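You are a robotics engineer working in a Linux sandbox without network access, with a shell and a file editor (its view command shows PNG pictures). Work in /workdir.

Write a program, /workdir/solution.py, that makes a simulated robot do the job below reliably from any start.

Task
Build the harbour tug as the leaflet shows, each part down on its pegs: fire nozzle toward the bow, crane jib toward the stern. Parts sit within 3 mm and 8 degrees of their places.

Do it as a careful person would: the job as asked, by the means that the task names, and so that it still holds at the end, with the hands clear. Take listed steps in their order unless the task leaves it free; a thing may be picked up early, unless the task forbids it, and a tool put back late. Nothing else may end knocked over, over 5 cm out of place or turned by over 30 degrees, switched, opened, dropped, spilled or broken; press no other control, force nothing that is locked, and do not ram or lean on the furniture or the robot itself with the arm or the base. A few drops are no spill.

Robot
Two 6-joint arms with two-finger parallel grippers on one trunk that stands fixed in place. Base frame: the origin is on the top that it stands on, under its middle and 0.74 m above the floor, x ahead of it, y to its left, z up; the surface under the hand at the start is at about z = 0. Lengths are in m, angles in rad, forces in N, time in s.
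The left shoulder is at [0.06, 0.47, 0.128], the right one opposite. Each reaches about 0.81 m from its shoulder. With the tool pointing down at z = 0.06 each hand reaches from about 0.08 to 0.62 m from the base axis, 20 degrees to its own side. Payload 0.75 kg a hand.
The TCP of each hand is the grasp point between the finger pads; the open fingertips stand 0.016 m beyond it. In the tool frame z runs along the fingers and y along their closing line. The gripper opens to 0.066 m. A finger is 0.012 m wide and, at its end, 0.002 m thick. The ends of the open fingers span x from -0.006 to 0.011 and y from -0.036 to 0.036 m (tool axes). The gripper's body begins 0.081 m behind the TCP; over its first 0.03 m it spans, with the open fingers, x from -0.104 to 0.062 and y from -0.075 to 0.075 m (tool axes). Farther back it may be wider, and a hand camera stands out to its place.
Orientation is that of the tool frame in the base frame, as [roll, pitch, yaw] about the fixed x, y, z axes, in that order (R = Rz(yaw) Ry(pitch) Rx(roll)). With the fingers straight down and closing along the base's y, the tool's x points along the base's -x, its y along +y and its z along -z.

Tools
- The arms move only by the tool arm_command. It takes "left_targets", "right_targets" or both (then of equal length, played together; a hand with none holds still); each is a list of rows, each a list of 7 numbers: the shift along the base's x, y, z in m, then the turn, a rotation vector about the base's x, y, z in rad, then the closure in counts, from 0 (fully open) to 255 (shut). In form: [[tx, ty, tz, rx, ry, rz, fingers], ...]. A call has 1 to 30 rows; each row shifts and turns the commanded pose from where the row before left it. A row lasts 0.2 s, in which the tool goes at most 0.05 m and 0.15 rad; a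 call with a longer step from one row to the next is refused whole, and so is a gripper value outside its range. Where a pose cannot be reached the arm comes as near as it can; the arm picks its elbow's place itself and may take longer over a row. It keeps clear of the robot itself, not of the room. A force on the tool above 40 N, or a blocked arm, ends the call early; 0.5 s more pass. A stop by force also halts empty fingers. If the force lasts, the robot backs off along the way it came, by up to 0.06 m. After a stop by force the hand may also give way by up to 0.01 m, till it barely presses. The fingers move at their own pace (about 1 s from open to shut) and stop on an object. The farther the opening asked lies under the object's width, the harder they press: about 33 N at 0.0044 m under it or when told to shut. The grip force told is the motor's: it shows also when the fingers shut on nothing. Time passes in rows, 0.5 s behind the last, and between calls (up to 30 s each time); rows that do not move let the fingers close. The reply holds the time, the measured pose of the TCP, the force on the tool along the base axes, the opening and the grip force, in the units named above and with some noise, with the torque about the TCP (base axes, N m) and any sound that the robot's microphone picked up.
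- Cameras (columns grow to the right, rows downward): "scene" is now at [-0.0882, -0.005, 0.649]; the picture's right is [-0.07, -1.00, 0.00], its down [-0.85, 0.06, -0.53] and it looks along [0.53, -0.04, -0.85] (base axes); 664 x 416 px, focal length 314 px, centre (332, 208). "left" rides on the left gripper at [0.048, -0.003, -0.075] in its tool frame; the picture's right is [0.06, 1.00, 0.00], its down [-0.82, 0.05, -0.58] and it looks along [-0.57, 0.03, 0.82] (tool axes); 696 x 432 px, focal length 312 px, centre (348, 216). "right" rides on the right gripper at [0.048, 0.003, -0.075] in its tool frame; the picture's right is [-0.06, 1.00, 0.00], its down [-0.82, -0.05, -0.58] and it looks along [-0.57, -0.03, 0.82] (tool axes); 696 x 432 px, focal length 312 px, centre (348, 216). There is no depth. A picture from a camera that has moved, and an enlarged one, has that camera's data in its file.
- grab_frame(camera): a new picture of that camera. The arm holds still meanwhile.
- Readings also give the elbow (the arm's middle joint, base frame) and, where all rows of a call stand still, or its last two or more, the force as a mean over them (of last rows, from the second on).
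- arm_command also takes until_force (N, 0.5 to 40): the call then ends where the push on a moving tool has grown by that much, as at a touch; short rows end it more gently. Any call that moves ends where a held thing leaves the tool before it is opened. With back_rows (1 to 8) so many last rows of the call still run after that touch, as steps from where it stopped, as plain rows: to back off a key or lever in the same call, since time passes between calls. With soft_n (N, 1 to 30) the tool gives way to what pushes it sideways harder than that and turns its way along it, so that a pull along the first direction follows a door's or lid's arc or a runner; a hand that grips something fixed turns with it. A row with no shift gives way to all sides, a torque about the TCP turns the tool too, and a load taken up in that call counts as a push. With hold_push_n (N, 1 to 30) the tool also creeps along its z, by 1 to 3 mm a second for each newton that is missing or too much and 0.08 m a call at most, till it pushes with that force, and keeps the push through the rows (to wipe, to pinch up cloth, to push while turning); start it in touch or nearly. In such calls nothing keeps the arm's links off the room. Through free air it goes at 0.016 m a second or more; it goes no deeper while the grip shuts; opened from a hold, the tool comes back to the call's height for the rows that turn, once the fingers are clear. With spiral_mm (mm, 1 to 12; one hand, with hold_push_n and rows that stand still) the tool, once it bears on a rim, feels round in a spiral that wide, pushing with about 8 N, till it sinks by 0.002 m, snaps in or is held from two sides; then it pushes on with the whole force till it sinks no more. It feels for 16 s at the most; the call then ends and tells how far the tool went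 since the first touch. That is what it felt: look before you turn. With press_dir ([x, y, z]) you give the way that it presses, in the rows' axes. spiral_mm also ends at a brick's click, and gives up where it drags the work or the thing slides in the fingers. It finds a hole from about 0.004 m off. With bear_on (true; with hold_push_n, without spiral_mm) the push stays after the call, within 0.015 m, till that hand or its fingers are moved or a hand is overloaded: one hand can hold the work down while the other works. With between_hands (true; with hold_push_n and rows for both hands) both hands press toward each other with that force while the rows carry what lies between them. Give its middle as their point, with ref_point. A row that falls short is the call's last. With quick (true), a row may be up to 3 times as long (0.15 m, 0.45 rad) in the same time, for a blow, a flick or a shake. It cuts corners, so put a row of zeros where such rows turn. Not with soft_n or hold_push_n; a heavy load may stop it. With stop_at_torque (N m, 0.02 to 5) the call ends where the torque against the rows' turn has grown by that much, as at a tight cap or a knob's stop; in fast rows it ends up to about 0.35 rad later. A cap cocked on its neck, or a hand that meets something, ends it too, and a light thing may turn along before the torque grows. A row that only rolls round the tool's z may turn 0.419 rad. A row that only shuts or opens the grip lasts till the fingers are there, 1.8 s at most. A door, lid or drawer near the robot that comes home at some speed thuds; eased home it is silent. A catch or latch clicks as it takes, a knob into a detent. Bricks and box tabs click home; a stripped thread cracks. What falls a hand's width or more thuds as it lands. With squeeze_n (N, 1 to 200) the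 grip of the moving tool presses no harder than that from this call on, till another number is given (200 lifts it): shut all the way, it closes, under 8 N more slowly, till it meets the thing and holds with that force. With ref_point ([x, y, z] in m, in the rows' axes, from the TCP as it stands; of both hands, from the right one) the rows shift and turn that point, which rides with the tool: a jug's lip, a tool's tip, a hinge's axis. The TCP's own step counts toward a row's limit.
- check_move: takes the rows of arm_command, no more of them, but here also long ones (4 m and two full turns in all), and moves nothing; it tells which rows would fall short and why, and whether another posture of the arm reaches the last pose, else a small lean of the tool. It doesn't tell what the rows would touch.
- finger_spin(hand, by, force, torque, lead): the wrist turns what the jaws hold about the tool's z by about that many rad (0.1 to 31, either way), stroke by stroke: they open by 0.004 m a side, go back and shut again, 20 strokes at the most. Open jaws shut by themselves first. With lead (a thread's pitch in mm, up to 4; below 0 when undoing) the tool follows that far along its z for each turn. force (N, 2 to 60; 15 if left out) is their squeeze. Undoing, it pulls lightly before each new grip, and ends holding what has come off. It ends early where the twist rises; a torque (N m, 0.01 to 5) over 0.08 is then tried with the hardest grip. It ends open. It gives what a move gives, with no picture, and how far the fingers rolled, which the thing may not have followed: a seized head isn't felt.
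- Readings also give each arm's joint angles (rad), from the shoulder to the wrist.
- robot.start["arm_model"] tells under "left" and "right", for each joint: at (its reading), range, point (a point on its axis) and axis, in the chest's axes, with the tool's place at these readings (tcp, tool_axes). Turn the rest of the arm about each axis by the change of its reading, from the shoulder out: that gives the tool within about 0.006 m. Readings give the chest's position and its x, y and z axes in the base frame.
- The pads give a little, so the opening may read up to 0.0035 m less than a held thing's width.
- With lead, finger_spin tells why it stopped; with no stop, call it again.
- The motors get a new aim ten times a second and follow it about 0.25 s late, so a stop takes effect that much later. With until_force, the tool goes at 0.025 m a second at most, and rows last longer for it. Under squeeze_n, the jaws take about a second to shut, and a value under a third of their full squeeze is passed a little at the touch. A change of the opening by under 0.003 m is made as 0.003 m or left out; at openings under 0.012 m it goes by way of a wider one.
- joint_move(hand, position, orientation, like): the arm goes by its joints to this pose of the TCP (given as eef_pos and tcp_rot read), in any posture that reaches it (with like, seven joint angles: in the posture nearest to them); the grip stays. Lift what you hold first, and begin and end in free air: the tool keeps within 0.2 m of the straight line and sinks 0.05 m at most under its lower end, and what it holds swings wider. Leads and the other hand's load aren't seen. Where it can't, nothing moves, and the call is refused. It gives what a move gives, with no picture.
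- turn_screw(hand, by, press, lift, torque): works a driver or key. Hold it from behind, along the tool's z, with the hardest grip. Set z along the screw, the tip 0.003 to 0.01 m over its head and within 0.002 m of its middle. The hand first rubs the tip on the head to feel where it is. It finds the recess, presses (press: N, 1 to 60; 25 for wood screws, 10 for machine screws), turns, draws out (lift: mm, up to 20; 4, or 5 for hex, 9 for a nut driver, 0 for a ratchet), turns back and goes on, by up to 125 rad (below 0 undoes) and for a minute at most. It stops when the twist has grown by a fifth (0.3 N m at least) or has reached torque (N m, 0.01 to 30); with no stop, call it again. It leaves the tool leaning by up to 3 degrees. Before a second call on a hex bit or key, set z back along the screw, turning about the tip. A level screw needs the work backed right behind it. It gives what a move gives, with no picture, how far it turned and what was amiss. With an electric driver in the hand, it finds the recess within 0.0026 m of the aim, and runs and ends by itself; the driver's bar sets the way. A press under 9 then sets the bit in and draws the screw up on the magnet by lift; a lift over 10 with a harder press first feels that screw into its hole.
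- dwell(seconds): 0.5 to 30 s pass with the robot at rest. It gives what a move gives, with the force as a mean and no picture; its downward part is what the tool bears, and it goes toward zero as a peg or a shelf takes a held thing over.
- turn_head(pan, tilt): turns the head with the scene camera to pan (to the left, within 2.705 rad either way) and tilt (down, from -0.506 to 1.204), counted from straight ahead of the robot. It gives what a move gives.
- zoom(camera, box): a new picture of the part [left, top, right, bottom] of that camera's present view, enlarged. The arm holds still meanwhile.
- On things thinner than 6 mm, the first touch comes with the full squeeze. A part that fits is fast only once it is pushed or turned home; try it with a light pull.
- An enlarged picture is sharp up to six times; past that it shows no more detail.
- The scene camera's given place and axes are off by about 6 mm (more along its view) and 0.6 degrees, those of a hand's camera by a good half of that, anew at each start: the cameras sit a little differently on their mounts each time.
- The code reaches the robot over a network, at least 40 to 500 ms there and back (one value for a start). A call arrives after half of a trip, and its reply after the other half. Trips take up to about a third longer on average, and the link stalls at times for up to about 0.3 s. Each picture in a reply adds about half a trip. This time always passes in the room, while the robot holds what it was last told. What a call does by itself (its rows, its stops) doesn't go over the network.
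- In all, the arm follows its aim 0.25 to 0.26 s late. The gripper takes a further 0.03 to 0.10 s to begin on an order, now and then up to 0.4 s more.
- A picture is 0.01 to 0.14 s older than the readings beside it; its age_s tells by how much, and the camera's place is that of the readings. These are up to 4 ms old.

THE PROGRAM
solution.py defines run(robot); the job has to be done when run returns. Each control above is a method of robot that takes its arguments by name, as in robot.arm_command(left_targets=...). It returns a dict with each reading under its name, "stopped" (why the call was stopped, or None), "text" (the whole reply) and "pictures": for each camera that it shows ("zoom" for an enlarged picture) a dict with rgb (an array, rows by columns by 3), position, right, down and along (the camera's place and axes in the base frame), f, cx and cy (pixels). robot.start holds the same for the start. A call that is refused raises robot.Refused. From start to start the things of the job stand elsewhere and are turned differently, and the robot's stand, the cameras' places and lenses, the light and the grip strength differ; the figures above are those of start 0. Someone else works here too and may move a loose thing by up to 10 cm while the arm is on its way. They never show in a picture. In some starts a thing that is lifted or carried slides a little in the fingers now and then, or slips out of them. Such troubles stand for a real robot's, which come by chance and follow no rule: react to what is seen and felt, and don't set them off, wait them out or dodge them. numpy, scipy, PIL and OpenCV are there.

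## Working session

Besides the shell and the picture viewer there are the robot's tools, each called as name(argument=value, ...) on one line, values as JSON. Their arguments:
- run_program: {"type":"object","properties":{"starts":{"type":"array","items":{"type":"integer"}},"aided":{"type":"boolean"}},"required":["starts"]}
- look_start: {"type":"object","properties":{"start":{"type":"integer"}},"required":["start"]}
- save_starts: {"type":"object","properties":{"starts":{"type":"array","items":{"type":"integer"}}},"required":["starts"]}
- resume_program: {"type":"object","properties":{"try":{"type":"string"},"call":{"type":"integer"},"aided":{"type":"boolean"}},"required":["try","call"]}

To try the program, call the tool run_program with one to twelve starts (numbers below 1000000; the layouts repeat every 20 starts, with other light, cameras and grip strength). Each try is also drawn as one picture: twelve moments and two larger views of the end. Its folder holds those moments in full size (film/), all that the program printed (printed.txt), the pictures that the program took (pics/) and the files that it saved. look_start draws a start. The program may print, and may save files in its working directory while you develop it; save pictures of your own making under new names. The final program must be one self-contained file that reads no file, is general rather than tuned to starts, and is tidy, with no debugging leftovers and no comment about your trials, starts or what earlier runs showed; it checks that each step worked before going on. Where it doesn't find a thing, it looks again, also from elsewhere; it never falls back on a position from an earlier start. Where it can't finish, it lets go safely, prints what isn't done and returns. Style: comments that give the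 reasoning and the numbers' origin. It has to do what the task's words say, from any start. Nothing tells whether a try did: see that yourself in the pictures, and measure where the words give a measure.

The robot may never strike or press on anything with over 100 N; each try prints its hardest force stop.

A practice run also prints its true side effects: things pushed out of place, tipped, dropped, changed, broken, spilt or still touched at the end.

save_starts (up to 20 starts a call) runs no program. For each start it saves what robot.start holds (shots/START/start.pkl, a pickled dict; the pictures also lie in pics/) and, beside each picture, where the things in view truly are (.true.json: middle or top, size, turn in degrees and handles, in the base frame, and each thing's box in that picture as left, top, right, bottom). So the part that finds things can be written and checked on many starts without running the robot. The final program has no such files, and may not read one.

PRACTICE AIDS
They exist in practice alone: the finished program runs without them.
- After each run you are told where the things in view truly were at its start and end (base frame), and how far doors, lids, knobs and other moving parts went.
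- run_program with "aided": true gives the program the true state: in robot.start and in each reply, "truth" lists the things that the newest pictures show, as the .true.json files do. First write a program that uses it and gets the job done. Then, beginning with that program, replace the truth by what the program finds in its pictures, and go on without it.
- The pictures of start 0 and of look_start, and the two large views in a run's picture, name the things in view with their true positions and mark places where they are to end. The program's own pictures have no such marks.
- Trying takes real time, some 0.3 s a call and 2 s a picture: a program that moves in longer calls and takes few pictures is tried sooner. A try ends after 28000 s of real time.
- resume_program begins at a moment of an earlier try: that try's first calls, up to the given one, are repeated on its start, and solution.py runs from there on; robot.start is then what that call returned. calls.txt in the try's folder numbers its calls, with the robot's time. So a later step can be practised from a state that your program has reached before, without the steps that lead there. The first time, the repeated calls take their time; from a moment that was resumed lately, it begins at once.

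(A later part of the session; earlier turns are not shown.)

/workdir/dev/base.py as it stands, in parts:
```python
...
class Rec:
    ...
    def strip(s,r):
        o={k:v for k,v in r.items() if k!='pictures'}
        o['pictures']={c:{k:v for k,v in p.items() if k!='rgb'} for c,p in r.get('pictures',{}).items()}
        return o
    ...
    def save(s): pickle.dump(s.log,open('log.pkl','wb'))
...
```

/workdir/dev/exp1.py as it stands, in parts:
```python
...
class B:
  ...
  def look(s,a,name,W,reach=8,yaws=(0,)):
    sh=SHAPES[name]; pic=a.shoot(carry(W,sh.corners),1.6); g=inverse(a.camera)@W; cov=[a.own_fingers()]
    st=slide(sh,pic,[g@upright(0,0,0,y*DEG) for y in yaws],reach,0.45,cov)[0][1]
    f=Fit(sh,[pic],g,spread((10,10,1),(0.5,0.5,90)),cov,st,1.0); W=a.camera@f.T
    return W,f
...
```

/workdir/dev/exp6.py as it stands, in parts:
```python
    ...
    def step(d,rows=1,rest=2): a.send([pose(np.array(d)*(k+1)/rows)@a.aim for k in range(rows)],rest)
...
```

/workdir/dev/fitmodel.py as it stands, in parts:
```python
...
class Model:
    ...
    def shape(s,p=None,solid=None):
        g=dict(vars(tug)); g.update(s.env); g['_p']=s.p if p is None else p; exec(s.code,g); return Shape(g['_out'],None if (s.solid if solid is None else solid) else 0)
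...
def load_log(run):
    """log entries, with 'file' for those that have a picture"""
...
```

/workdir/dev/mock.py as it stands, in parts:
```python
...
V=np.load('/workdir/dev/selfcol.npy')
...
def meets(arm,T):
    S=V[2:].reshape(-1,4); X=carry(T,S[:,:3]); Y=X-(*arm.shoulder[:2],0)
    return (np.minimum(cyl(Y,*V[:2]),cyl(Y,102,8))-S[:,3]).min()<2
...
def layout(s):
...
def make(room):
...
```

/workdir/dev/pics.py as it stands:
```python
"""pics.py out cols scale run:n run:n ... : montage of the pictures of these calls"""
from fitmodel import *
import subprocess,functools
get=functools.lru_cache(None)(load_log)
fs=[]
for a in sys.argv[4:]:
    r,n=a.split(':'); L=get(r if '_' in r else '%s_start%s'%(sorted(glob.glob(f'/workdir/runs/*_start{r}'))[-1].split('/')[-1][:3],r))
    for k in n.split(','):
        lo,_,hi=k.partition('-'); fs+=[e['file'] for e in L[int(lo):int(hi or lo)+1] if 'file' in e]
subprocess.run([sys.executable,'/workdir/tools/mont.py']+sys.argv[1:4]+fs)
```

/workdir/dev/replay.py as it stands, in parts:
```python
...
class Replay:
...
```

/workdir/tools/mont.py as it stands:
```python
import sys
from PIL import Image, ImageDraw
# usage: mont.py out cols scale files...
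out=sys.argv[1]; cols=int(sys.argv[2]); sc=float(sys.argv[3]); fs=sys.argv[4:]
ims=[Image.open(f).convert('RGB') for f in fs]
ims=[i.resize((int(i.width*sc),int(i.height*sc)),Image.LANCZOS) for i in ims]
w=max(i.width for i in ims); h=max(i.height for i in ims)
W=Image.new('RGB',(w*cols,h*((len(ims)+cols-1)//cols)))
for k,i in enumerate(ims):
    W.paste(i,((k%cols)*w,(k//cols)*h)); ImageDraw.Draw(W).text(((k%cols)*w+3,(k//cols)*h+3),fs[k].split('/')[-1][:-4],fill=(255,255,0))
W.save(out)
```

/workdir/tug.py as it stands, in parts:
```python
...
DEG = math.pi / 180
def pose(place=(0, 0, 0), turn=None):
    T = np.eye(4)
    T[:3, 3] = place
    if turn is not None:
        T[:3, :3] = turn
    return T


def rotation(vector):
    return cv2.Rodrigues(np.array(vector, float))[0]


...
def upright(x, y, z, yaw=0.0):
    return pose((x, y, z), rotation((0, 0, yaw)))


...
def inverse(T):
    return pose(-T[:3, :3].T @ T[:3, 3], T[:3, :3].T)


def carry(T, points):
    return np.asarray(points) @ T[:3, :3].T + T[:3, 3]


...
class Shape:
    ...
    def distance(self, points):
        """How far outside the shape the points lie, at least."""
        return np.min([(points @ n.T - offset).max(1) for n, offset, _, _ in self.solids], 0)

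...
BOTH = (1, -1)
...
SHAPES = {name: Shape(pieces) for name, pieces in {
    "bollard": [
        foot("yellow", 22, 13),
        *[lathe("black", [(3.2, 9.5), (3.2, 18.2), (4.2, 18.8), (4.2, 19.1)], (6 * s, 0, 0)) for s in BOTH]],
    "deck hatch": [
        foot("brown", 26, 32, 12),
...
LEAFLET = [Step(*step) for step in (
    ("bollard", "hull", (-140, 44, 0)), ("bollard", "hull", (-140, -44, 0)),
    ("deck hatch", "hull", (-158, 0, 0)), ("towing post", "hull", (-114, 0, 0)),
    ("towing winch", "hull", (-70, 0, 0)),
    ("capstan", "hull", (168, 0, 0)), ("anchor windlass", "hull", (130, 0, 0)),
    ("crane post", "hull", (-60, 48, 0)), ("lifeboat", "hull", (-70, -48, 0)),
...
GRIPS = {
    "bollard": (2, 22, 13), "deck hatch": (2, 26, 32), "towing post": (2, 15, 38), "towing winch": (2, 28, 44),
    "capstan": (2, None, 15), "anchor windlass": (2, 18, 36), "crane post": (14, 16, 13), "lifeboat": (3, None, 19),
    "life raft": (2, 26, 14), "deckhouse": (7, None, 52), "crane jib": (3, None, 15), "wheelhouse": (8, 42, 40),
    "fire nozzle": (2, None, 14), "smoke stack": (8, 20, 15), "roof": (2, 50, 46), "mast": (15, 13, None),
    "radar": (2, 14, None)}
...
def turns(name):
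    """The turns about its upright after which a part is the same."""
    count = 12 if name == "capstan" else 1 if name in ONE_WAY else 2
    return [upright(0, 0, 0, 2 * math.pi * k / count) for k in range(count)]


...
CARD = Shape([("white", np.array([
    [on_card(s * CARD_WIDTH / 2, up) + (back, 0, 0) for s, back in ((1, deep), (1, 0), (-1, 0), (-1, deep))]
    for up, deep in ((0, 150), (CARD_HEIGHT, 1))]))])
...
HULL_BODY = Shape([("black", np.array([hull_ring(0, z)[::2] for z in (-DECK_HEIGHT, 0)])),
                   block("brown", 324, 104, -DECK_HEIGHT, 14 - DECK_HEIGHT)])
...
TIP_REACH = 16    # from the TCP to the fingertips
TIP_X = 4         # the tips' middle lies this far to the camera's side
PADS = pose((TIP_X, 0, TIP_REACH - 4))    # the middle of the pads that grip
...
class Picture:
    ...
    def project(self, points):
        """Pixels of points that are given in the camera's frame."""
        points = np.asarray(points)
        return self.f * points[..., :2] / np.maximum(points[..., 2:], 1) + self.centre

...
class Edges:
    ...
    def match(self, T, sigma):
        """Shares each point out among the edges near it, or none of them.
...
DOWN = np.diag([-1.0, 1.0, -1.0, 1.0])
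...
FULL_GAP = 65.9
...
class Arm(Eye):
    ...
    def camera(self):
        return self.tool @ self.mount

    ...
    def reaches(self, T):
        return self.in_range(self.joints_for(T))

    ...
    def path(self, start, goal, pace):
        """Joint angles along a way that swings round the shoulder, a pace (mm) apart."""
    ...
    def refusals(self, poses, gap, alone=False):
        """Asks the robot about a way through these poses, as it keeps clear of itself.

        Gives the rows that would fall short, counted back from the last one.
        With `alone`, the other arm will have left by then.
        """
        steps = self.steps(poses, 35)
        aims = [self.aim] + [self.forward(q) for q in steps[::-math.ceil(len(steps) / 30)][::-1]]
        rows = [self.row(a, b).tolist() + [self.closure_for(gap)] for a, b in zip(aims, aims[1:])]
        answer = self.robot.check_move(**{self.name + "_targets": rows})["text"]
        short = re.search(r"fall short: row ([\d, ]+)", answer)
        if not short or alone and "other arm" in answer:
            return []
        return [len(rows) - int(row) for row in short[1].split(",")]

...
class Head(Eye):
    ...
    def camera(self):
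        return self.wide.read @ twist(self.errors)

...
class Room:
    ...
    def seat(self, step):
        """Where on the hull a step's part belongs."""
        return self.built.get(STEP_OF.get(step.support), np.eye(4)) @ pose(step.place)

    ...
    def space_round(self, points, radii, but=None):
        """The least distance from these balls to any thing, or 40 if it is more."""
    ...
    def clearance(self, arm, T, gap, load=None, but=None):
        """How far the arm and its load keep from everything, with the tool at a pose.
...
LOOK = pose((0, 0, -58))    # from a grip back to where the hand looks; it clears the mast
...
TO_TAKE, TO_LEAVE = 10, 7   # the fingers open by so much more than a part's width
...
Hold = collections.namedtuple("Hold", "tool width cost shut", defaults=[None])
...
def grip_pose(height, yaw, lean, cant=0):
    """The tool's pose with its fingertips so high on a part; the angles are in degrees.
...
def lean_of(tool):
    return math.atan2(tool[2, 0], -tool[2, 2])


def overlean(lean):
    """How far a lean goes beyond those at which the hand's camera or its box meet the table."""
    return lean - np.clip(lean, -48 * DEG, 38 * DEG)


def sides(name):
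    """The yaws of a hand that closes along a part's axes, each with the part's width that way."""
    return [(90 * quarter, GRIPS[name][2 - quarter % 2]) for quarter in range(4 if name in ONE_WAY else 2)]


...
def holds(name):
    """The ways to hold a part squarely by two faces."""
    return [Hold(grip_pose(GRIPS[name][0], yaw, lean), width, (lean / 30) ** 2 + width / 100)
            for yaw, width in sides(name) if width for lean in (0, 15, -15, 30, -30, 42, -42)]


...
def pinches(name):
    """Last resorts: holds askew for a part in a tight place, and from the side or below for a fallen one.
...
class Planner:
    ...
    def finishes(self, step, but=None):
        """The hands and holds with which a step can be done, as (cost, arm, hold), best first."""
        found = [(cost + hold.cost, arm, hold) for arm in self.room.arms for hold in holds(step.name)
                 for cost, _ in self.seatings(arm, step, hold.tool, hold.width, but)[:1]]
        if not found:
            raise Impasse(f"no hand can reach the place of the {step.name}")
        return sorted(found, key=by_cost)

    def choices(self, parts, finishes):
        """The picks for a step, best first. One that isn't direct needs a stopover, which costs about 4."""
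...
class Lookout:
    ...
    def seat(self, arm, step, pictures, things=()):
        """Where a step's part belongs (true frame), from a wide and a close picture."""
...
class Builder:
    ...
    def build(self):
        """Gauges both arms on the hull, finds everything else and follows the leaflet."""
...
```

```bash
cd /workdir; cat dev/slips.py; ./py dev/slips.py 019 020 021 022 2>&1 | cut -c1-200 | head -90
```

```text
import sys,re,glob,numpy as np
for f in sorted(glob.glob(f'/workdir/runs/{sys.argv[1]}*/notes.txt')):
    name=None; first=False
    for l in open(f):
        if 'PICK' in l: name=l.split('PICK')[1].split('cost')[0].strip(); first=True; lean=re.search(r'lean (\S+)',l)[1]
        m=re.match(r'\s*(\d+)\s+load q (\S+) \[(.*)\]',l)
        if m:
            v=np.array(m[3].split(),float)
            if float(m[2])<0.55 or np.abs(v[:3]).max()>(2.2 if first else 0.9) or np.abs(v[3:]).max()>3: print(f.split('/')[-2],m[1],name,lean,'first' if first else '',m[2],v)
            first=False
        if 'MISHAP' in l or 'LOST' in l: print(f.split('/')[-2],l.strip()[:130])
019_start40 369 capstan right 0.00  0.68 [-0.2   0.17 -0.71  1.05 -6.38  0.02]
019_start40 564 lifeboat right 15.00  0.63 [-0.07  0.14  0.96 -1.19 -3.12 -0.47]
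019_start40 697 deckhouse left 15.00 first 0.50 [-0.21  0.05  0.65 -0.08 -0.26 -0.28]
019_start40 697 deckhouse left 15.00  0.63 [-4.2   0.09 -0.44 -0.2  -0.38 -0.31]
019_start40 1171 MISHAP the radar doesn't sit in its place
019_start40 1352 MISHAP the radar is nowhere to be seen
019_start40 1528 MISHAP the radar is nowhere to be seen
019_start41 254 towing winch right 15.00  0.51 [-0.74  0.37  3.82 -0.1  -1.77  0.3 ]
019_start41 254 towing winch right 15.00  0.54 [-1.11 -0.27  4.79 -0.7  -4.48 -0.04]
019_start41 254 towing winch right 15.00  0.54 [-1.02 -0.31  4.49 -0.79 -4.6  -0.06]
019_start41 258 towing winch right 15.00  0.70 [-0.39  0.25  1.06 -0.07 -0.18  0.05]
019_start41 290 capstan right 0.00  0.72 [-0.86  0.01 -2.06  0.48 -0.82 -0.  ]
019_start41 360 crane post left 15.00  0.54 [ 1.59 -0.08  1.98 -0.46  5.11  0.68]
019_start41 360 crane post left 15.00  0.47 [ 2.    0.11  0.53 -0.93 11.64  0.61]
019_start41 360 crane post left 15.00  0.48 [ 1.78  0.03  1.   -0.55 10.91  1.14]
019_start41 370 crane post left 15.00  0.46 [-0.71 -0.    1.66 -0.23  3.99  0.24]
019_start41 370 crane post left 15.00  0.61 [ 3.700e-01 -1.000e-02  3.470e+00 -4.000e-01  2.247e+01  1.200e-01]
019_start41 370 MISHAP the crane post has shifted too far in the fingers
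019_start41 390 crane post left 15.00  0.74 [ 0.24  0.04  0.81 -0.27 -7.29  0.03]
019_start41 457 lifeboat right 30.00  0.81 [-1.12 -0.02  2.88 -0.07  0.54  0.02]
019_start41 538 MISHAP the left arm was stopped: stopped in row 6 (left hand): the held thing left the tool; the commanded pose is now the mea
019_start41 539 LOST near [396.89 319.13  52.75]
019_start41 708 smoke stack right 15.00  0.72 [-0.33  0.03  1.35 -0.06  0.01  0.15]
019_start41 745 smoke stack left 15.00  0.74 [-0.54 -0.01  3.65  0.12 -0.11 -0.08]
019_start41 805 mast left 30.00 first 0.26 [-1.14  1.39 -1.07  1.08  3.68 -0.78]
019_start41 805 mast left 30.00  0.33 [-4.09  1.25  1.94  2.24  6.23 -0.28]
019_start41 805 mast left 30.00  0.41 [-2.51  0.23  0.65 17.18  6.52 25.26]
019_start41 805 MISHAP the mast is not to be seen in the fingers
019_start41 831 mast left 30.00  0.24 [-1.18 -1.62 -1.12  0.35  3.28  0.08]
019_start41 831 mast left 30.00  0.21 [ 5.19 -0.93  2.24 -0.36 19.32 -0.02]
019_start41 831 mast left 30.00  0.39 [-1.25  0.37 -0.3  16.96  7.26 24.57]
019_start41 831 MISHAP the mast is not to be seen in the fingers
019_start41 945 mast left 30.00  0.28 [-1.57  1.63 -0.73  0.73 -0.43  1.1 ]
019_start41 945 mast left 30.00  0.22 [ 9.09 -0.64  4.83 -1.44 37.9   0.13]
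019_start41 945 mast left 30.00  0.74 [-6.01  0.27  6.3  16.56  6.35 25.14]
019_start42 495 MISHAP the towing winch is no longer there
019_start42 722 lifeboat right 30.00  0.41 [1.07 0.45 0.49 0.17 2.06 1.52]
019_start42 722 lifeboat right 30.00  0.65 [ 0.79  0.37 -1.42 -0.9   9.8   1.55]
019_start42 763 life raft right 0.00  0.72 [ 0.06  0.01  1.69  0.06  0.3  -0.03]
019_start42 835 life raft left 15.00 first 0.79 [-0.62  0.04 -0.03 -0.09 -5.69  0.14]
019_start42 885 MISHAP the life raft doesn't go onto its pegs
019_start42 934 life raft left 15.00  0.81 [-0.59 -0.01  1.53  0.01 -0.01 -0.02]
019_start42 1385 mast left 0.00  0.27 [-1.16 -0.31 -0.58 -1.24 -1.43 -0.89]
019_start42 1385 mast left 0.00  0.48 [  7.82  -2.04  13.16  -1.56 -20.34   1.98]
019_start42 1385 mast left 0.00  0.35 [-10.43  -5.75   6.24  -0.68  -0.32   8.42]
019_start42 1385 MISHAP the mast is not to be seen in the fingers
019_start42 1392 mast left 0.00  0.29 [-1.23 -0.37 -0.49 -0.98 -1.68 -0.99]
019_start42 1392 mast left 0.00  0.46 [  7.94  -2.05  12.99  -1.56 -20.33   2.03]
019_start42 1392 mast left 0.00  0.36 [-10.12  -5.79   5.34  -0.67  -0.83   8.59]
019_start42 1392 MISHAP the mast is not to be seen in the fingers
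019_start42 1399 mast left 0.00  0.30 [-1.51 -0.26 -0.61 -0.65 -2.1   0.22]
019_start42 1399 mast left 0.00  0.47 [  7.83  -2.04  13.19  -1.58 -20.32   2.02]
019_start42 1399 mast left 0.00  0.34 [-10.99  -5.65   7.41  -0.88  -0.17   8.37]
019_start42 1399 MISHAP the mast is not to be seen in the fingers
019_start42 1406 mast left 0.00  0.27 [-1.17 -0.25 -0.56 -0.65 -1.57  0.03]
019_start42 1406 mast left 0.00  0.48 [  8.02  -2.07  12.94  -1.53 -20.37   2.  ]
019_start42 1406 mast left 0.00  0.35 [-10.68  -5.63   7.07  -0.84  -0.31   8.32]
019_start42 1406 MISHAP the mast is not to be seen in the fingers
019_start42 1413 mast left 0.00  0.30 [-1.1  -0.19 -0.55 -0.65 -1.28 -0.07]
019_start42 1413 mast left 0.00  0.48 [  8.25  -2.05  13.18  -1.55 -19.81   1.93]
019_start42 1413 mast left 0.00  0.35 [-9.92 -5.72  5.35 -0.76 -0.47  8.57]
019_start42 1413 MISHAP the mast is not to be seen in the fingers
019_start42 1420 mast left 0.00  0.28 [-1.29 -0.24 -0.46 -0.7  -1.66  0.07]
019_start42 1420 mast left 0.00  0.48 [  8.02  -2.05  12.93  -1.56 -20.25   2.02]
019_start42 1420 mast left 0.00  0.33 [-10.55  -5.73   7.23  -0.69  -0.15   8.41]
019_start42 1420 MISHAP the mast is not to be seen in the fingers
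019_start42 1427 mast left 0.00  0.29 [-1.2  -0.27 -0.59 -0.64 -1.54  0.25]
019_start42 1427 mast left 0.00  0.48 [  7.8   -2.03  13.22  -1.56 -20.47   1.93]
019_start42 1427 mast left 0.00  0.34 [-9.75 -5.74  8.06 -0.58  1.74  8.5 ]
019_start42 1427 MISHAP the mast is not to be seen in the fingers
019_start42 1434 mast left 0.00  0.30 [-1.18 -0.25 -0.71 -0.61 -1.58 -0.01]
019_start42 1434 mast left 0.00  0.49 [  7.52  -2.08  12.66  -1.54 -20.98   1.99]
019_start42 1434 mast left 0.00  0.35 [-10.5   -5.78   6.82  -0.62  -0.28   8.43]
019_start42 1434 MISHAP the mast is not to be seen in the fingers
019_start42 1441 mast left 0.00  0.28 [-1.4  -0.23 -0.7  -0.84 -2.01  0.37]
019_start42 1441 mast left 0.00  0.48 [  7.93  -2.1   12.65  -1.5  -20.47   1.94]
019_start42 1441 mast left 0.00  0.36 [-10.42  -5.73   6.61  -0.71  -0.04   8.43]
019_start42 1441 MISHAP the mast is not to be seen in the fingers
019_start42 1448 mast left 0.00  0.28 [-1.13 -0.29 -0.64 -1.22 -1.2  -0.6 ]
019_start42 1448 mast left 0.00  0.48 [  7.86  -1.99  13.57  -1.61 -20.2    1.98]
019_start42 1448 mast left 0.00  0.32 [-8.84 -5.98  5.55 -0.24 -0.48  9.15]
019_start42 1448 MISHAP the mast is not to be seen in the fingers
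019_start43 223 towing post left 0.00  0.75 [ 0.09  0.04  1.55  0.04  0.46 -0.05]
019_start44 243 MISHAP the bollard is no longer there
019_start44 324 deck hatch right 0.00  0.75 [ 0.05  0.05  3.   -0.23 -0.81 -0.  ]
019_start44 351 towing post right 15.00  0.71 [ 0.38 -0.    3.43  0.16 -0.21 -0.09]
019_start44 489 anchor windlass left 15.00  0.72 [-0.68  0.02  2.53 -0.1  -0.99  0.15]
019_start44 587 lifeboat right 15.00 first 0.07 [-0.71  0.27 -0.56  0.12  0.29 -0.02]
019_start44 587 lifeboat right 15.00  0.12 [-17.06   0.28  -6.72  -0.14  -4.52   0.94]
019_start44 587 lifeboat right 15.00  0.51 [  7.59  -1.02   6.66   6.45   2.27 -40.67]
```

```bash
cd /workdir; cat > dev/drops.py <<'E'
"""real slip-outs: when after the grip, and where"""
import sys,re,glob; sys.path[:0]=['/workdir','/workdir/dev']
from fitmodel import *
for f in sorted(glob.glob('/workdir/runs/0[12][0-9]_*/notes.txt')):
    run=f.split('/')[-2]
    if not any(run.startswith(a) for a in sys.argv[1:]): continue
    L=None; grip=0; npick=0; test=False; said=False
    for l in open(f):
        m=re.match(r'\s*(\d+) ',l)
        if not m: continue
        n=int(m[1])
        if 'PICK' in l: name=l.split('PICK')[1].split('cost')[0].strip(); npick+=1; said=False
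        if 'grip gap' in l: grip=n
        if 'MISHAP' in l and ('left the tool' in l or 'not to be seen in the fingers' in l) and not said:
            said=True; L=L or load_log(run); side=name.split()[-1]
            print(run,'pick',npick,name,'calls since grip',n-grip,'t %.0f'%L[n]['res']['clock'],'held %.1f s'%(L[n]['res']['clock']-L[grip]['res']['clock']),'z %.0f'%(1000*L[n]['res'][side+'_eef_pos'][2]),'gap %.1f'%(1000*L[n]['res'][side+'_opening']),'left' if 'left the' in l else 'unseen')
E
./py dev/drops.py 013 014 015 016 017 018 019 02
```

```text
019_start41 pick 13 deckhouse left calls since grip 1 t 870 held 2.5 s z 52 gap 0.0 leftTraceback (most recent call last):
  File "/workdir/dev/drops.py", line 16, in <module>
    print(run,'pick',npick,name,'calls since grip',n-grip,'t %.0f'%L[n]['res']['clock'],'held %.1f s'%(L[n]['res']['clock']-L[grip]['res']['clock']),'z %.0f'%(1000*L[n]['res'][side+'_eef_pos'][2]),'gap %.1f'%(1000*L[n]['res'][side+'_opening']),'left' if 'left the' in l else 'unseen')
                                                                   ~~~~~~~~~~~^^^^^^^^^
KeyError: 'clock'
```

```bash
cd /workdir; ./py - <<'E'
import re
s=open('dev/drops.py').read()
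s=s.replace("side=name.split()[-1]","side=name.split()[-1]\n            while 'clock' not in L[n]['res']: n-=1")
open('dev/drops.py','w').write(s)
E
./py dev/drops.py 013 014 015 016 017 018 019 02; echo; for d in runs/019* runs/02*; do echo -n "$(basename $d):$(./py dev/slips.py $(basename $d) | grep -vE 'MISHAP|LOST' | awk '{print $2}' | sort -u | wc -l) "; done
```

```text
019_start41 pick 13 deckhouse left calls since grip 1 t 870 held 2.5 s z 52 gap 0.0 left
019_start41 pick 21 mast left calls since grip 1 t 1279 held 1.9 s z 51 gap 17.2 unseen
019_start42 pick 24 mast left calls since grip 9 t 1479 held 20.3 s z 61 gap 10.8 unseen
019_start47 pick 14 deckhouse left calls since grip 1 t 938 held 2.2 s z 50 gap 6.6 left
020_start48 pick 20 roof right calls since grip 1 t 1095 held 2.6 s z 48 gap 0.0 left
022_start41 pick 18 roof right calls since grip 5 t 1229 held 9.0 s z 170 gap 0.0 left
022_start43 pick 23 roof right calls since grip 5 t 1285 held 11.3 s z 155 gap 0.0 left
022_start48 pick 28 roof right calls since grip 14 t 1540 held 25.4 s z 24 gap 29.7 left
022_start64 pick 21 deckhouse left calls since grip 4 t 1109 held 5.0 s z 172 gap 0.0 left

019_start40:3 019_start41:12 019_start42:14 019_start43:1 019_start44:5 019_start45:0 019_start46:5 019_start47:2 020_start48:7 020_start49:2 020_start50:3 020_start51:3 020_start52:2 020_start53:0 020_start54:5 020_start55:1 021_start56:3 021_start57:8 021_start58:4 021_start59:2 021_start60:3 021_start61:1 021_start64:12 021_start69:4 021_start71:4 021_start72:4 021_start74:2 021_start75:1 022_start41:6 022_start42:8 022_start43:5 022_start45:6 022_start47:6 022_start48:12 022_start50:7 022_start53:4 022_start56:14 022_start64:9 
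```

```bash
cd /workdir; awk '$1>=975 && $1<=1003' runs/022_start48/notes.txt | grep -E "^ *[0-9]+ " | grep -vE "other" | cut -c1-170; awk '$1>=795 && $1<=1110' runs/022_start43/notes.txt | grep -E "PICK|MISHAP|SET D|down at|survey|CHECK" | cut -c1-170 | head -20; ./py - <<'E'
import sys; sys.path[:0]=['/workdir','/workdir/dev']
from fitmodel import *
import re
for run,a,b,side in (('022_start48',985,1004,'right'),('022_start41',838,845,'right'),('022_start64',1115,1121,'left')):
    L=load_log(run)
    print(run,[(n,L[n]['name'][:4],round(1000*L[n]['res'][side+'_opening'],1),round(L[n]['res'][side+'_finger_force'])) for n in range(a,b) if side+'_opening' in L[n]['res']])
print(L[1120]['res']['text'][:900])
E
```

```text
 976    tug left q 0.72 reach 2.66 maha 3.38 [-0.16 -0.34  0.05 -0.06  0.16 -0.05]
 976    support q 0.78 263.00 [ 0.15 -0.06 -0.12 -0.14 -0.06  0.09]
 976 CHECK smoke stack q 0.72 [ 0.16  0.16  0.29  0.09 -0.03  0.04]
 976    route left grade 0 height 191.21 pull 0
 980    route right grade 0 height 105.26 pull 0
 984 PICK roof right cost 9.80 direct False width 52.10 lean 21.48 at [494.96 -46.82  -0.09  -0.35   0.17 107.08] q [ 0.91  1.06  0.75 -0.39  1.07 -2.56]
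 986    part roof q 0.79 [ 2.23 -1.33  1.4  -0.2  -0.19  0.55] z 1.30
 988    pick miss [-0.7   0.11 -0.78]
 989    grip gap 49.20 of 52.10 [ 0.15 -0.14  0.93 -0.03  0.47  0.14]
 991    load q 0.57 [-0.11 -0.13  1.1   2.56 -0.71  0.45]
 993    load q 0.77 [ 0.22  0.58  0.54  7.55 -0.51  2.61]
 995    route right grade 1 height 170.85 pull 0
 995    route right grade 0 height 220.85 pull 0
1000 SET DOWN roof [ 120.  -30.    0.    0.    0. -150.]
1001    load q 0.79 [-0.02 -0.01  0.   -0.02  0.14  0.01]
1003    STOP clock: 1539.5
1003 MISHAP the right arm was stopped: stopped in row 5 (right hand): the held thing left the tool; the commanded pose is now the measured one
 800 MISHAP the right arm was stopped: stopped in row 30 (right hand): the held thing left the tool; the commanded pose is now the measured one
 807 survey right []
 807 survey right [('roof', array([ 409., -344.]), 161, np.float64(0.73))]
 810 PICK roof right cost 26.13 direct False width 50.00 lean 120.00 at [ 408.53 -343.99   16.44 -156.07  -42.55    7.52] q [ 0.73  0.57  1.81 -0.84  1.11  2.24]
 822 SET DOWN roof [  90.   -240.     22.84   63.66   63.44   72.84]
 825    down at [  90.82 -238.4    23.15   63.06   63.57   73.73]
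 834 survey right []
 834 survey right []
 846 survey scene []
 846 survey scene [('roof', array([  94., -240.]), 90, np.float64(0.78))]
 850 PICK roof right cost 2.46 direct True width 50 lean 42.00 at [  93.88 -240.35   23.01  -69.35   69.13  -69.13] q [ 0.87  0.42  2.09  0.59  1.33 -2.69]
 874 CHECK roof q 0.80 [-0.13 -0.44 -0.15  0.17  0.05  0.05]
 879 PICK mast right cost 0.13 direct True width 13 lean 0.00 at [150.66 -55.49   0.03   0.01   0.07  42.9 ] q [ 1.35  0.57  1.54 -0.03  1.04  2.14]
 903 CHECK mast q 0.72 [-0.28  0.18  0.34 -0.22  0.04  0.  ]
 910 PICK radar left cost 4.30 direct False width 14 lean 0.00 at [321.26 435.27  -0.16   0.06  -0.01 102.76] q [-0.13  0.15  2.2  -0.03  0.77  2.78]
 923 SET DOWN radar [120. -30.   0.   0.   0.  30.]
 926    down at [120.62 -32.13   2.16  -0.6    0.19  29.74]
 940 PICK radar right cost 0.16 direct True width 14 lean 0.00 at [120.62 -32.13   0.     0.     0.    29.75] q [ 1.44  0.66  1.45 -0.03  1.04 -0.68]
 964 CHECK radar q 0.75 [-0.1  -0.57 -0.44  1.   -0.04 -0.08]
022_start48 [(987, 'arm_', 61.7, 0), (988, 'arm_', 61.7, 0), (989, 'arm_', 49.2, 33), (990, 'arm_', 49.2, 33), (997, 'arm_', 49.2, 33), (998, 'arm_', 49.2, 33), (999, 'arm_', 49.2, 32), (1000, 'arm_', 49.2, 33), (1002, 'arm_', 49.2, 33), (1003, 'arm_', 29.7, 33)]
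022_start41 [(838, 'arm_', 59.8, 0), (839, 'arm_', 49.1, 33), (840, 'arm_', 49.1, 33), (843, 'arm_', 49.1, 33), (844, 'arm_', 0.0, 25)]
022_start64 [(1115, 'arm_', 61.2, 0), (1116, 'arm_', 51.7, 23), (1117, 'arm_', 51.7, 23), (1120, 'arm_', 0.0, 16)]
clock: 1109.1
left_eef_pos: [0.381, 0.1851, 0.1715]
left_tcp_rot: [3.12, 0.541, -1.207]
left_force: [0.0, -2.0, 1.4]
left_moment: [0.01, -0.01, 0.02]
left_opening: 0.0
left_finger_force: 16.2
left_joint angles: [0.81, 0.627, 0.0, 0.923, -0.209, 2.096, 2.69]
left_elbow: [0.2141, 0.3079, 0.336]
right_eef_pos: [0.2764, -0.4263, 0.3306]
right_tcp_rot: [-3.079, -0.038, -3.105]
right_force: [1.4, 0.0, -0.2]
right_moment: [-0.03, -0.02, -0.01]
right_opening: 0.0213
right_finger_force: 0.2
right_joint angles: [0.246, -0.367, 0.0, 1.595, -0.058, 1.963, 0.187]
right_elbow: [0.0103, -0.483, 0.4291]
left joints allow a turn about the tool's z of: [5.76, -0.349]
chest position: [0.0, 0.0001, 0.1279]
chest axes: [[1.0, 0.0, 0.0], [0.0, 1.0, 0.0], [0.0, 0.0, 1.0]]
head pan, tilt: [0.298, 0.949]
stopped in row 5 (left hand): the held thing left the tool; the commanded pose is now the measured one
```

```bash
cd /workdir; grep -E "^ *[0-9]+ " runs/022_start41/notes.txt | awk '$1>95 && $1<330' | grep -E "PICK|MISHAP|survey.*bollard|no way" | cut -c1-200; cat > /tmp/t.py <<'E'
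import sys; sys.path[:0]=['/workdir','/workdir/dev']
from mock import *
from collections import Counter
print(V[:2],V[2:].reshape(-1,4).round())
room=layout(1); bot,b=make(room)
part=[p for p in b.room.loose if p.name=='bollard' and p.pose[1,3]<0][0]; part.pose=upright(128,-387,0,57*DEG); arm=b.arms[1]; C=Counter(); best=[]
for h in holds(part.name)+pinches(part.name):
  for t in turns(part.name):
    T=part.pose@t@h.tool
    if not all(arm.reaches(X) for X in (T,T@LOOK)): C['reach']+=1; continue
    c=min(b.room.clearance(arm,X,h.width+10,but=part) for X in (T,T@pose((0,0,-25)),T@LOOK)); ad=not meets(arm,T)
    C[(c>0,ad)]+=1
    if ad: best.append((round(c,1),round(h.cost,1),h.width))
print(C,sorted(best)[-10:])
from fitmodel import load_log
L=load_log('022_start41'); print(Counter(re.sub(r'[\d.,]+','#',e['res']['text'])[:150] for e in L[120:400] if e['name']=='check_move').most_common(5))
E
./py /tmp/t.py
```

```text
 100 PICK bollard left cost 0.15 direct True width 13 lean 0.00 at [246.5  380.9   -0.02   0.     0.01  37.88] q [-0.43 -0.    2.38 -0.02  0.76 -1.09]
 135 PICK bollard right cost 1.15 direct True width 13 lean 30.00 at [ 177.82 -403.6    -0.06    0.02   -0.03   60.23] q [ 0.76  0.18  2.31 -0.19  1.17 -0.1 ]
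 137 MISHAP the bollard is no longer there
 144 survey right [('towing winch', array([ 259., -326.]), 0, np.float64(0.69)), ('bollard', array([ 131., -386.]), 0, np.float64(0.73))]
 251 MISHAP no hand can take the bollard
[150.17 126.75] [[   7.  -39.  -23.  -22.]
 [  -5.   37.  -29.  -18.]
 [  -9.    4. -165.   54.]
 [  22.  -56.  -83.  -23.]
 [ -22.    7. -171.   51.]
 [   7.    7. -181.   35.]]
Counter({(np.False_, False): 1722, 'reach': 1206, (np.True_, False): 91, (np.False_, True): 69}) [(np.float64(-4.2), np.float64(7.7), np.float64(17.89231306268865)), (np.float64(-4.2), np.float64(8.4), np.float64(17.89231306268865)), (np.float64(-4.1), np.float64(5.1), np.float64(13.0)), (np.float64(-3.9), np.float64(6.0), np.float64(15.161135223861223)), (np.float64(-3.9), np.float64(6.7), np.float64(15.161135223861223)), (np.float64(-3.7), np.float64(7.1), np.float64(17.697089752930374)), (np.float64(-3.6), np.float64(5.4), np.float64(15.062564283365099)), (np.float64(-3.3), np.float64(9.6), np.float64(20.389077253700794)), (np.float64(-2.3), np.float64(8.4), np.float64(18.782855278225814)), (np.float64(-2.0), np.float64(9.9), np.float64(20.747405816262894))]
[("right hand would fall short: row # # # (row #: the arm would meet the robot's body; short by # m and # rad; no clear posture reaches the last pose fro", 175), ("right hand would fall short: row # # (row #: the arm would meet the robot's body; short by # m and # rad; no clear posture reaches the last pose from ", 39), ('every row is in reach', 6)]
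```

```bash
cd /workdir; grep -E "survey right" runs/022_start41/notes.txt | head -3 | cut -c1-200; ./py dev/pics.py /tmp/a.png 3 0.8 022_start41:108-150; ls runs/022_start41/film
```

```text
 144 survey right [('towing winch', array([ 259., -326.]), 0, np.float64(0.69)), ('bollard', array([ 131., -386.]), 0, np.float64(0.73))]
 144 survey right []
 849 survey right []
00_0s.png
01_54s.png
02_95s.png
03_153s.png
04_245s.png
05_379s.png
06_532s.png
07_732s.png
08_902s.png
09_1117s.png
10_1290s.png
11_1570s.png
```

View /tmp/a.png

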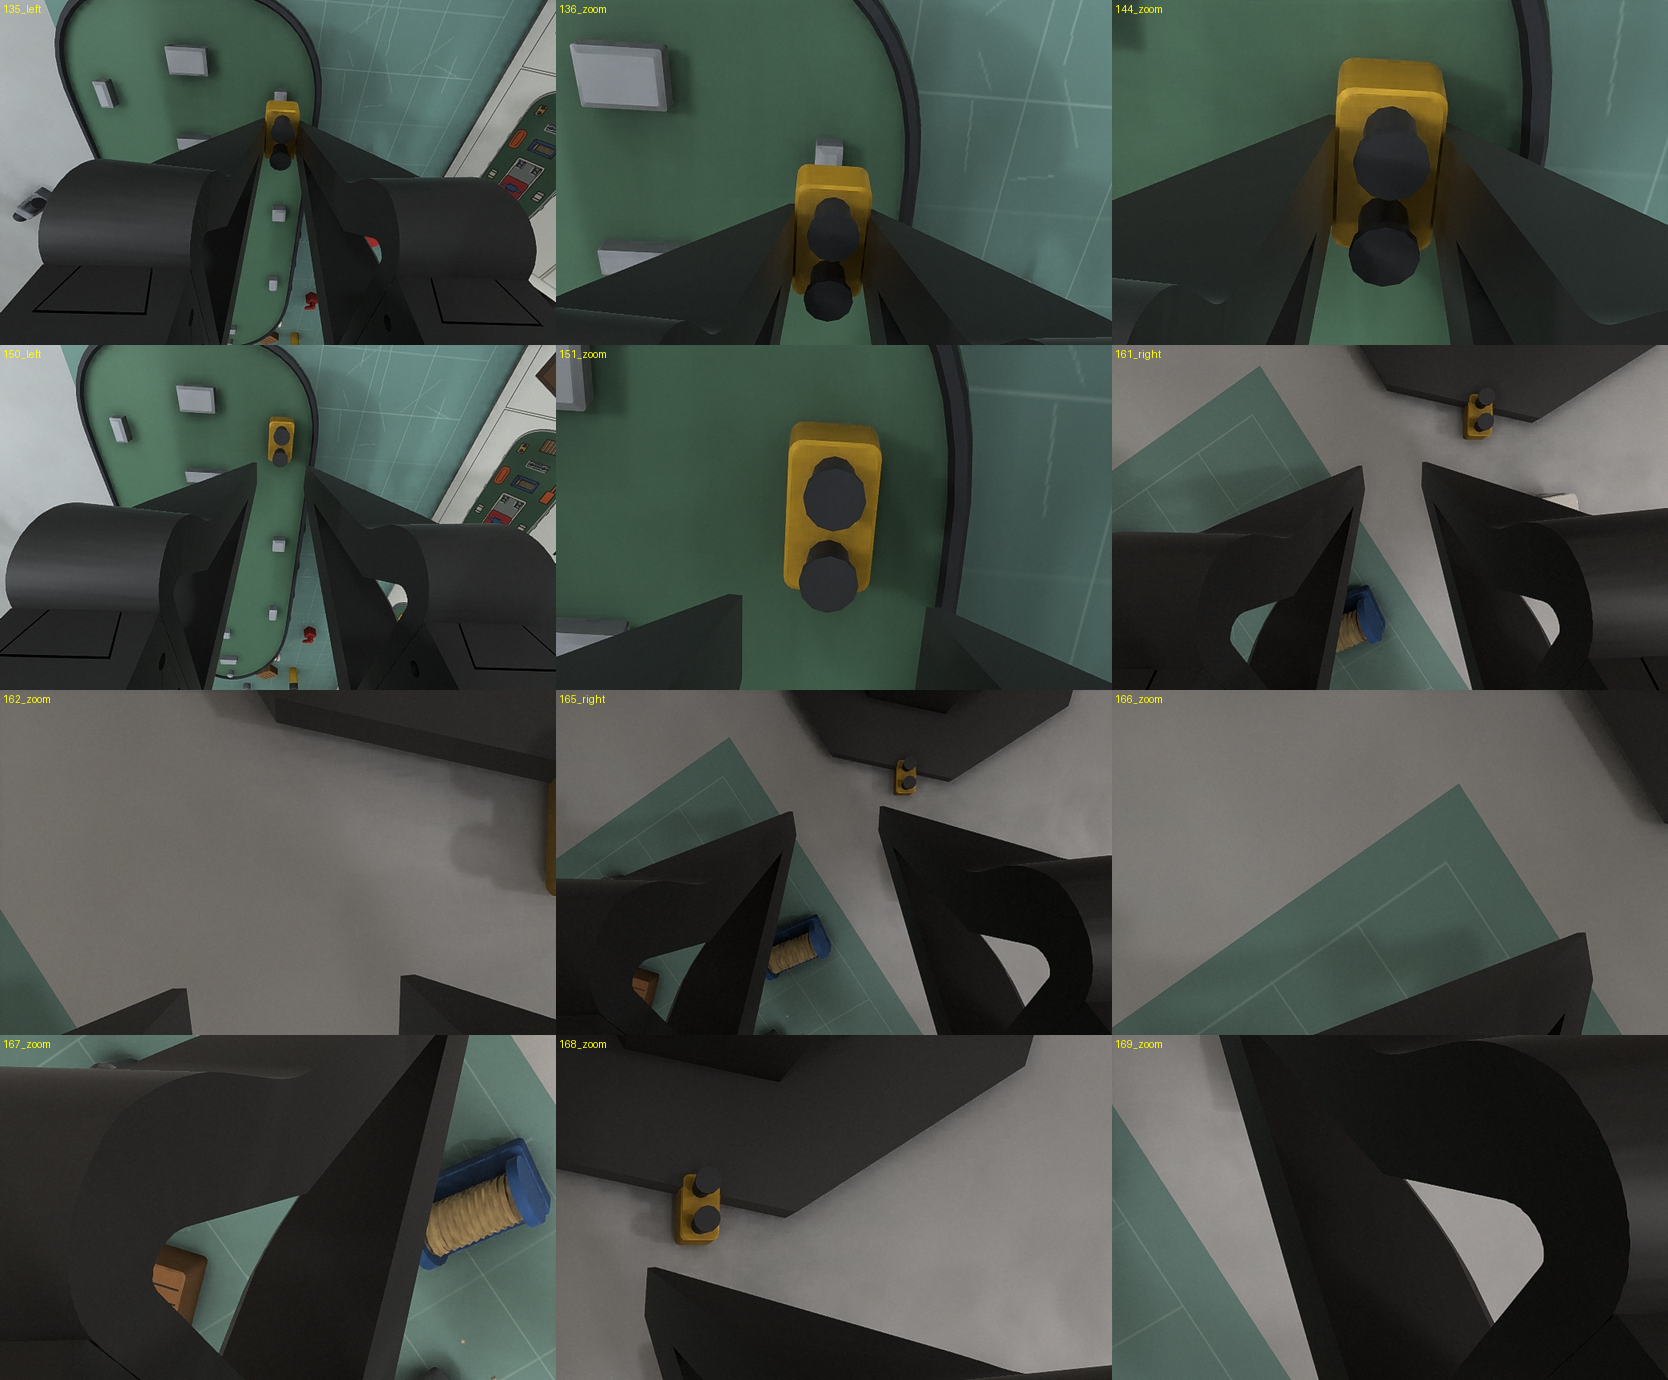

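```bash
cd /workdir; cat > /tmp/e.py <<'E'
import sys; sys.path[:0]=['/workdir/dev']
from ed import *
f='src/55_plan.py'
between(f,'def grip_pose(','def lean_of','''def grip_pose(height, yaw, lean, aside=0, skew=0, cant=0):
    """The tool's pose with its fingertips so high on a part, and so far aside of its middle.

    The hand turns (in degrees) about the pads' middle, 4 mm behind the 10 mm wide tips.
    """
    height += 4 * abs(math.cos(lean * DEG)) + 5 * abs(math.sin(lean * DEG))
    pads = upright(0, 0, height, yaw * DEG) @ upright(aside, 0, 0, skew * DEG)
    return pads @ pose(turn=rotation((cant * DEG, 0, 0)) @ rotation((0, lean * DEG, 0))) @ DOWN @ inverse(PADS)


''')
between(f,'''    low = GRIPS[name][0]''','class Planner','''    shape, low, found = SHAPES[name], GRIPS[name][0], []
    leans, skews = (0, 10, -10, 20, -20, 30, -30, 38, -38, 48), range(-45, 46, 15)
    askew = itertools.product((low, low + 3), leans, [0], skews, range(-16, 17, 8))
    by_an_end = itertools.product((low, low + 4), leans, BOTH, skews, [0])
    fallen = itertools.product({0, 2, low + 3}, [*range(48, 181, 6), *range(-48, -180, -6)], [0], [0], [0])
    for (height, lean, end, skew, cant), (yaw, square) in itertools.product([*askew, *by_an_end, *fallen], sides(name)):
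        height += ((square or 0) + TO_TAKE) / 2 * abs(math.sin(cant * DEG))
        aside = end * min(20, shape.pieces[0][1][0, :, yaw // 90 % 2].max() - 3)
        tool = grip_pose(height, yaw, lean, aside, skew, cant)
        x, y, z = carry(inverse(tool), shape.cloud).T
        # A finger widens by 0.28 mm a side for each mm from its tip.
        between = (z < TIP_REACH + 2) & (np.abs(x - TIP_X) < 8 + 0.28 * (TIP_REACH - z))
        width = 2 * np.abs(y[between]).max(initial=0)
        if width + TO_LEAVE < FULL_GAP and height + 3 < shape.high[2]:
            cost = (2 + abs(lean) / 20 + abs(overlean(lean_of(tool))) / (6 * DEG) + abs(skew) / 15 + abs(cant) / 5
                    + abs(end) + abs(height - low) / 10 + abs(width - (square or 0)) / 5)
            found.append(Hold(tool, width, cost, grip_pose(height, yaw, lean, aside)))
    return sorted(found, key=lambda hold: hold.cost)


''')
E
./py /tmp/e.py; ./build.sh; ./py -c "
from tug import *
for h in holds('bollard')[:7]: print(round(lean_of(h.tool)/DEG),end=' ')
"; ./py /tmp/t.py 2>&1 | grep Counter; cat > dev/moved.py <<'E'
"""how often a part that someone has moved can't be taken"""
import sys; sys.path[:0]=['/workdir','/workdir/dev']
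from mock import *
rng=np.random.default_rng(int(sys.argv[1])); n=bad=0; t0=time.time()
while time.time()-t0<float(sys.argv[2]):
    s=int(rng.integers(20)); room=layout(s); bot,b=make(room); k=int(rng.integers(20)); step=LEAFLET[k]
    for st in LEAFLET[:k]:
        b.room.built[st]=b.room.seat(st); P=[p for p in b.room.loose if p.name==st.name]
        if P: b.room.loose.remove(P[0])
    P=[p for p in b.room.loose if p.name==step.name]
    if not P: continue
    p=P[-1]; old=p.pose; fin=b.planner.finishes(step)
    for rep in range(5):
        a=rng.uniform(0,6.28); d=rng.uniform(30,100); p.pose=pose((d*np.cos(a),d*np.sin(a),0))@old; X=carry(p.pose,SHAPES[p.name].cloud)
        if b.room.space_round(X,np.zeros(len(X)),but=p)<0 or p.pose[0,3]>570: continue
        n+=1; c=next(b.planner.choices([p],fin),None)
        if c is None:
            bad+=1; others=b.room.loose; b.room.loose=[p]; c=next(b.planner.choices([p],fin),None); b.room.loose=others
            print(s,p.name,p.pose[:2,3].round(),'space %.0f'%b.room.space_round(X,np.zeros(len(X)),but=p),'alone ok' if c else 'fixtures','r %.0f %.0f'%(min(np.linalg.norm(p.pose[:2,3]-a.shoulder[:2]) for a in b.arms),np.linalg.norm(p.pose[:2,3])),'hull %.0f'%HULL_BODY.distance(carry(inverse(b.gauge.hull),X)).min(),'card %.0f'%min(CARD.distance(carry(inverse(T),X)).min() for T in b.room.cards),flush=True)
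print(n,bad)
E
./py dev/moved.py 0 420 > /tmp/m1.txt 2>&1 & ./py dev/moved.py 1 420 > /tmp/m2.txt 2>&1; wait; cat /tmp/m1.txt /tmp/m2.txt; grep -h "no longer there" runs/0[12]*/printed.txt | wc -l
```

```text
0 15 -15 30 -30 42 -42 Counter({(np.False_, False): 2671, 'reach': 1617, (np.False_, True): 107, (np.True_, False): 93}) [(np.float64(-3.6), np.float64(6.0), np.float64(15.062564283365099)), (np.float64(-3.2), np.float64(6.9), np.float64(16.032605775991737)), (np.float64(-2.1), np.float64(4.5), np.float64(13.0)), (np.float64(-2.1), np.float64(6.8), np.float64(17.363675150804703)), (np.float64(-1.8), np.float64(4.0), np.float64(13.0)), (np.float64(-1.6), np.float64(4.4), np.float64(13.0)), (np.float64(-1.4), np.float64(6.9), np.float64(16.032605775991737)), (np.float64(-1.3), np.float64(6.8), np.float64(17.363675150804703)), (np.float64(-0.7), np.float64(4.9), np.float64(13.0)), (np.float64(-0.7), np.float64(5.3), np.float64(13.0))]
1221 0
12 deckhouse [329.   9.] space 7 fixtures r 534 329 hull 7 card 106
8 roof [558. -39.] space 14 fixtures r 659 560 hull 210 card 19
1484 2
16
```

```bash
cd /workdir; cat > /tmp/t2.py <<'E'
import sys; sys.path[:0]=['/workdir','/workdir/dev']
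import importlib.util
from replay import *
import tug
src=open('/workdir/runs/022_start41/tug_used.txt').read(); ns={'__name__':'tug'}; exec(src,ns)
r=Replay('022_start41',141,False); b=ns['Builder'](r)
try: b.build()
except End as e: print(e)
ims=[]
a=b.arms[1]
for eye,crop in ((a,None),(b.look.head,None)):
    P=eye.wide; im=cv2.resize(P.rgb,None,fx=2,fy=2); im=(255*(im/255.)**0.5).astype(np.uint8)
    for s in (1,-1):
      for z in (0,8):
        ang=(np.arange(8)+0.5)*np.pi/4; X=np.c_[60+103*np.cos(ang),470*s+103*np.sin(ang),np.full(8,z)]
        for p in P.project(carry(inverse(eye.camera),X)): cv2.circle(im,tuple((2*p+0.5).astype(int).tolist()),3,(255,0,0),-1)
    ims.append(cv2.resize(im,(1392,864)) if 0 else im[:832,:1328])
P=a.wide
for px in ((834-556,755-690),(948-556,779-690),(1070-556,704-690)):
    ray=a.camera[:3,:3]@P.ray(np.array(px)/0.8); X=a.camera[:3,3]+ray*(8-a.camera[2,3])/ray[2]; d=X-(60,-470,0); print(X.round(1),np.hypot(*d[:2]).round(1),np.degrees(np.arctan2(d[1],d[0])).round(1))
Image.fromarray(np.vstack([ims[0][:400],ims[1][400:]])).save('/tmp/a.png')
E
./py /tmp/t2.py
```

```text
Setback: the bollard is no longer there.
141
[ 163.9 -424.3    8. ] 113.6 23.7
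[ 107.6 -368.7    8. ] 111.9 64.8
[  17.4 -367.2    8. ] 111.3 112.5
```

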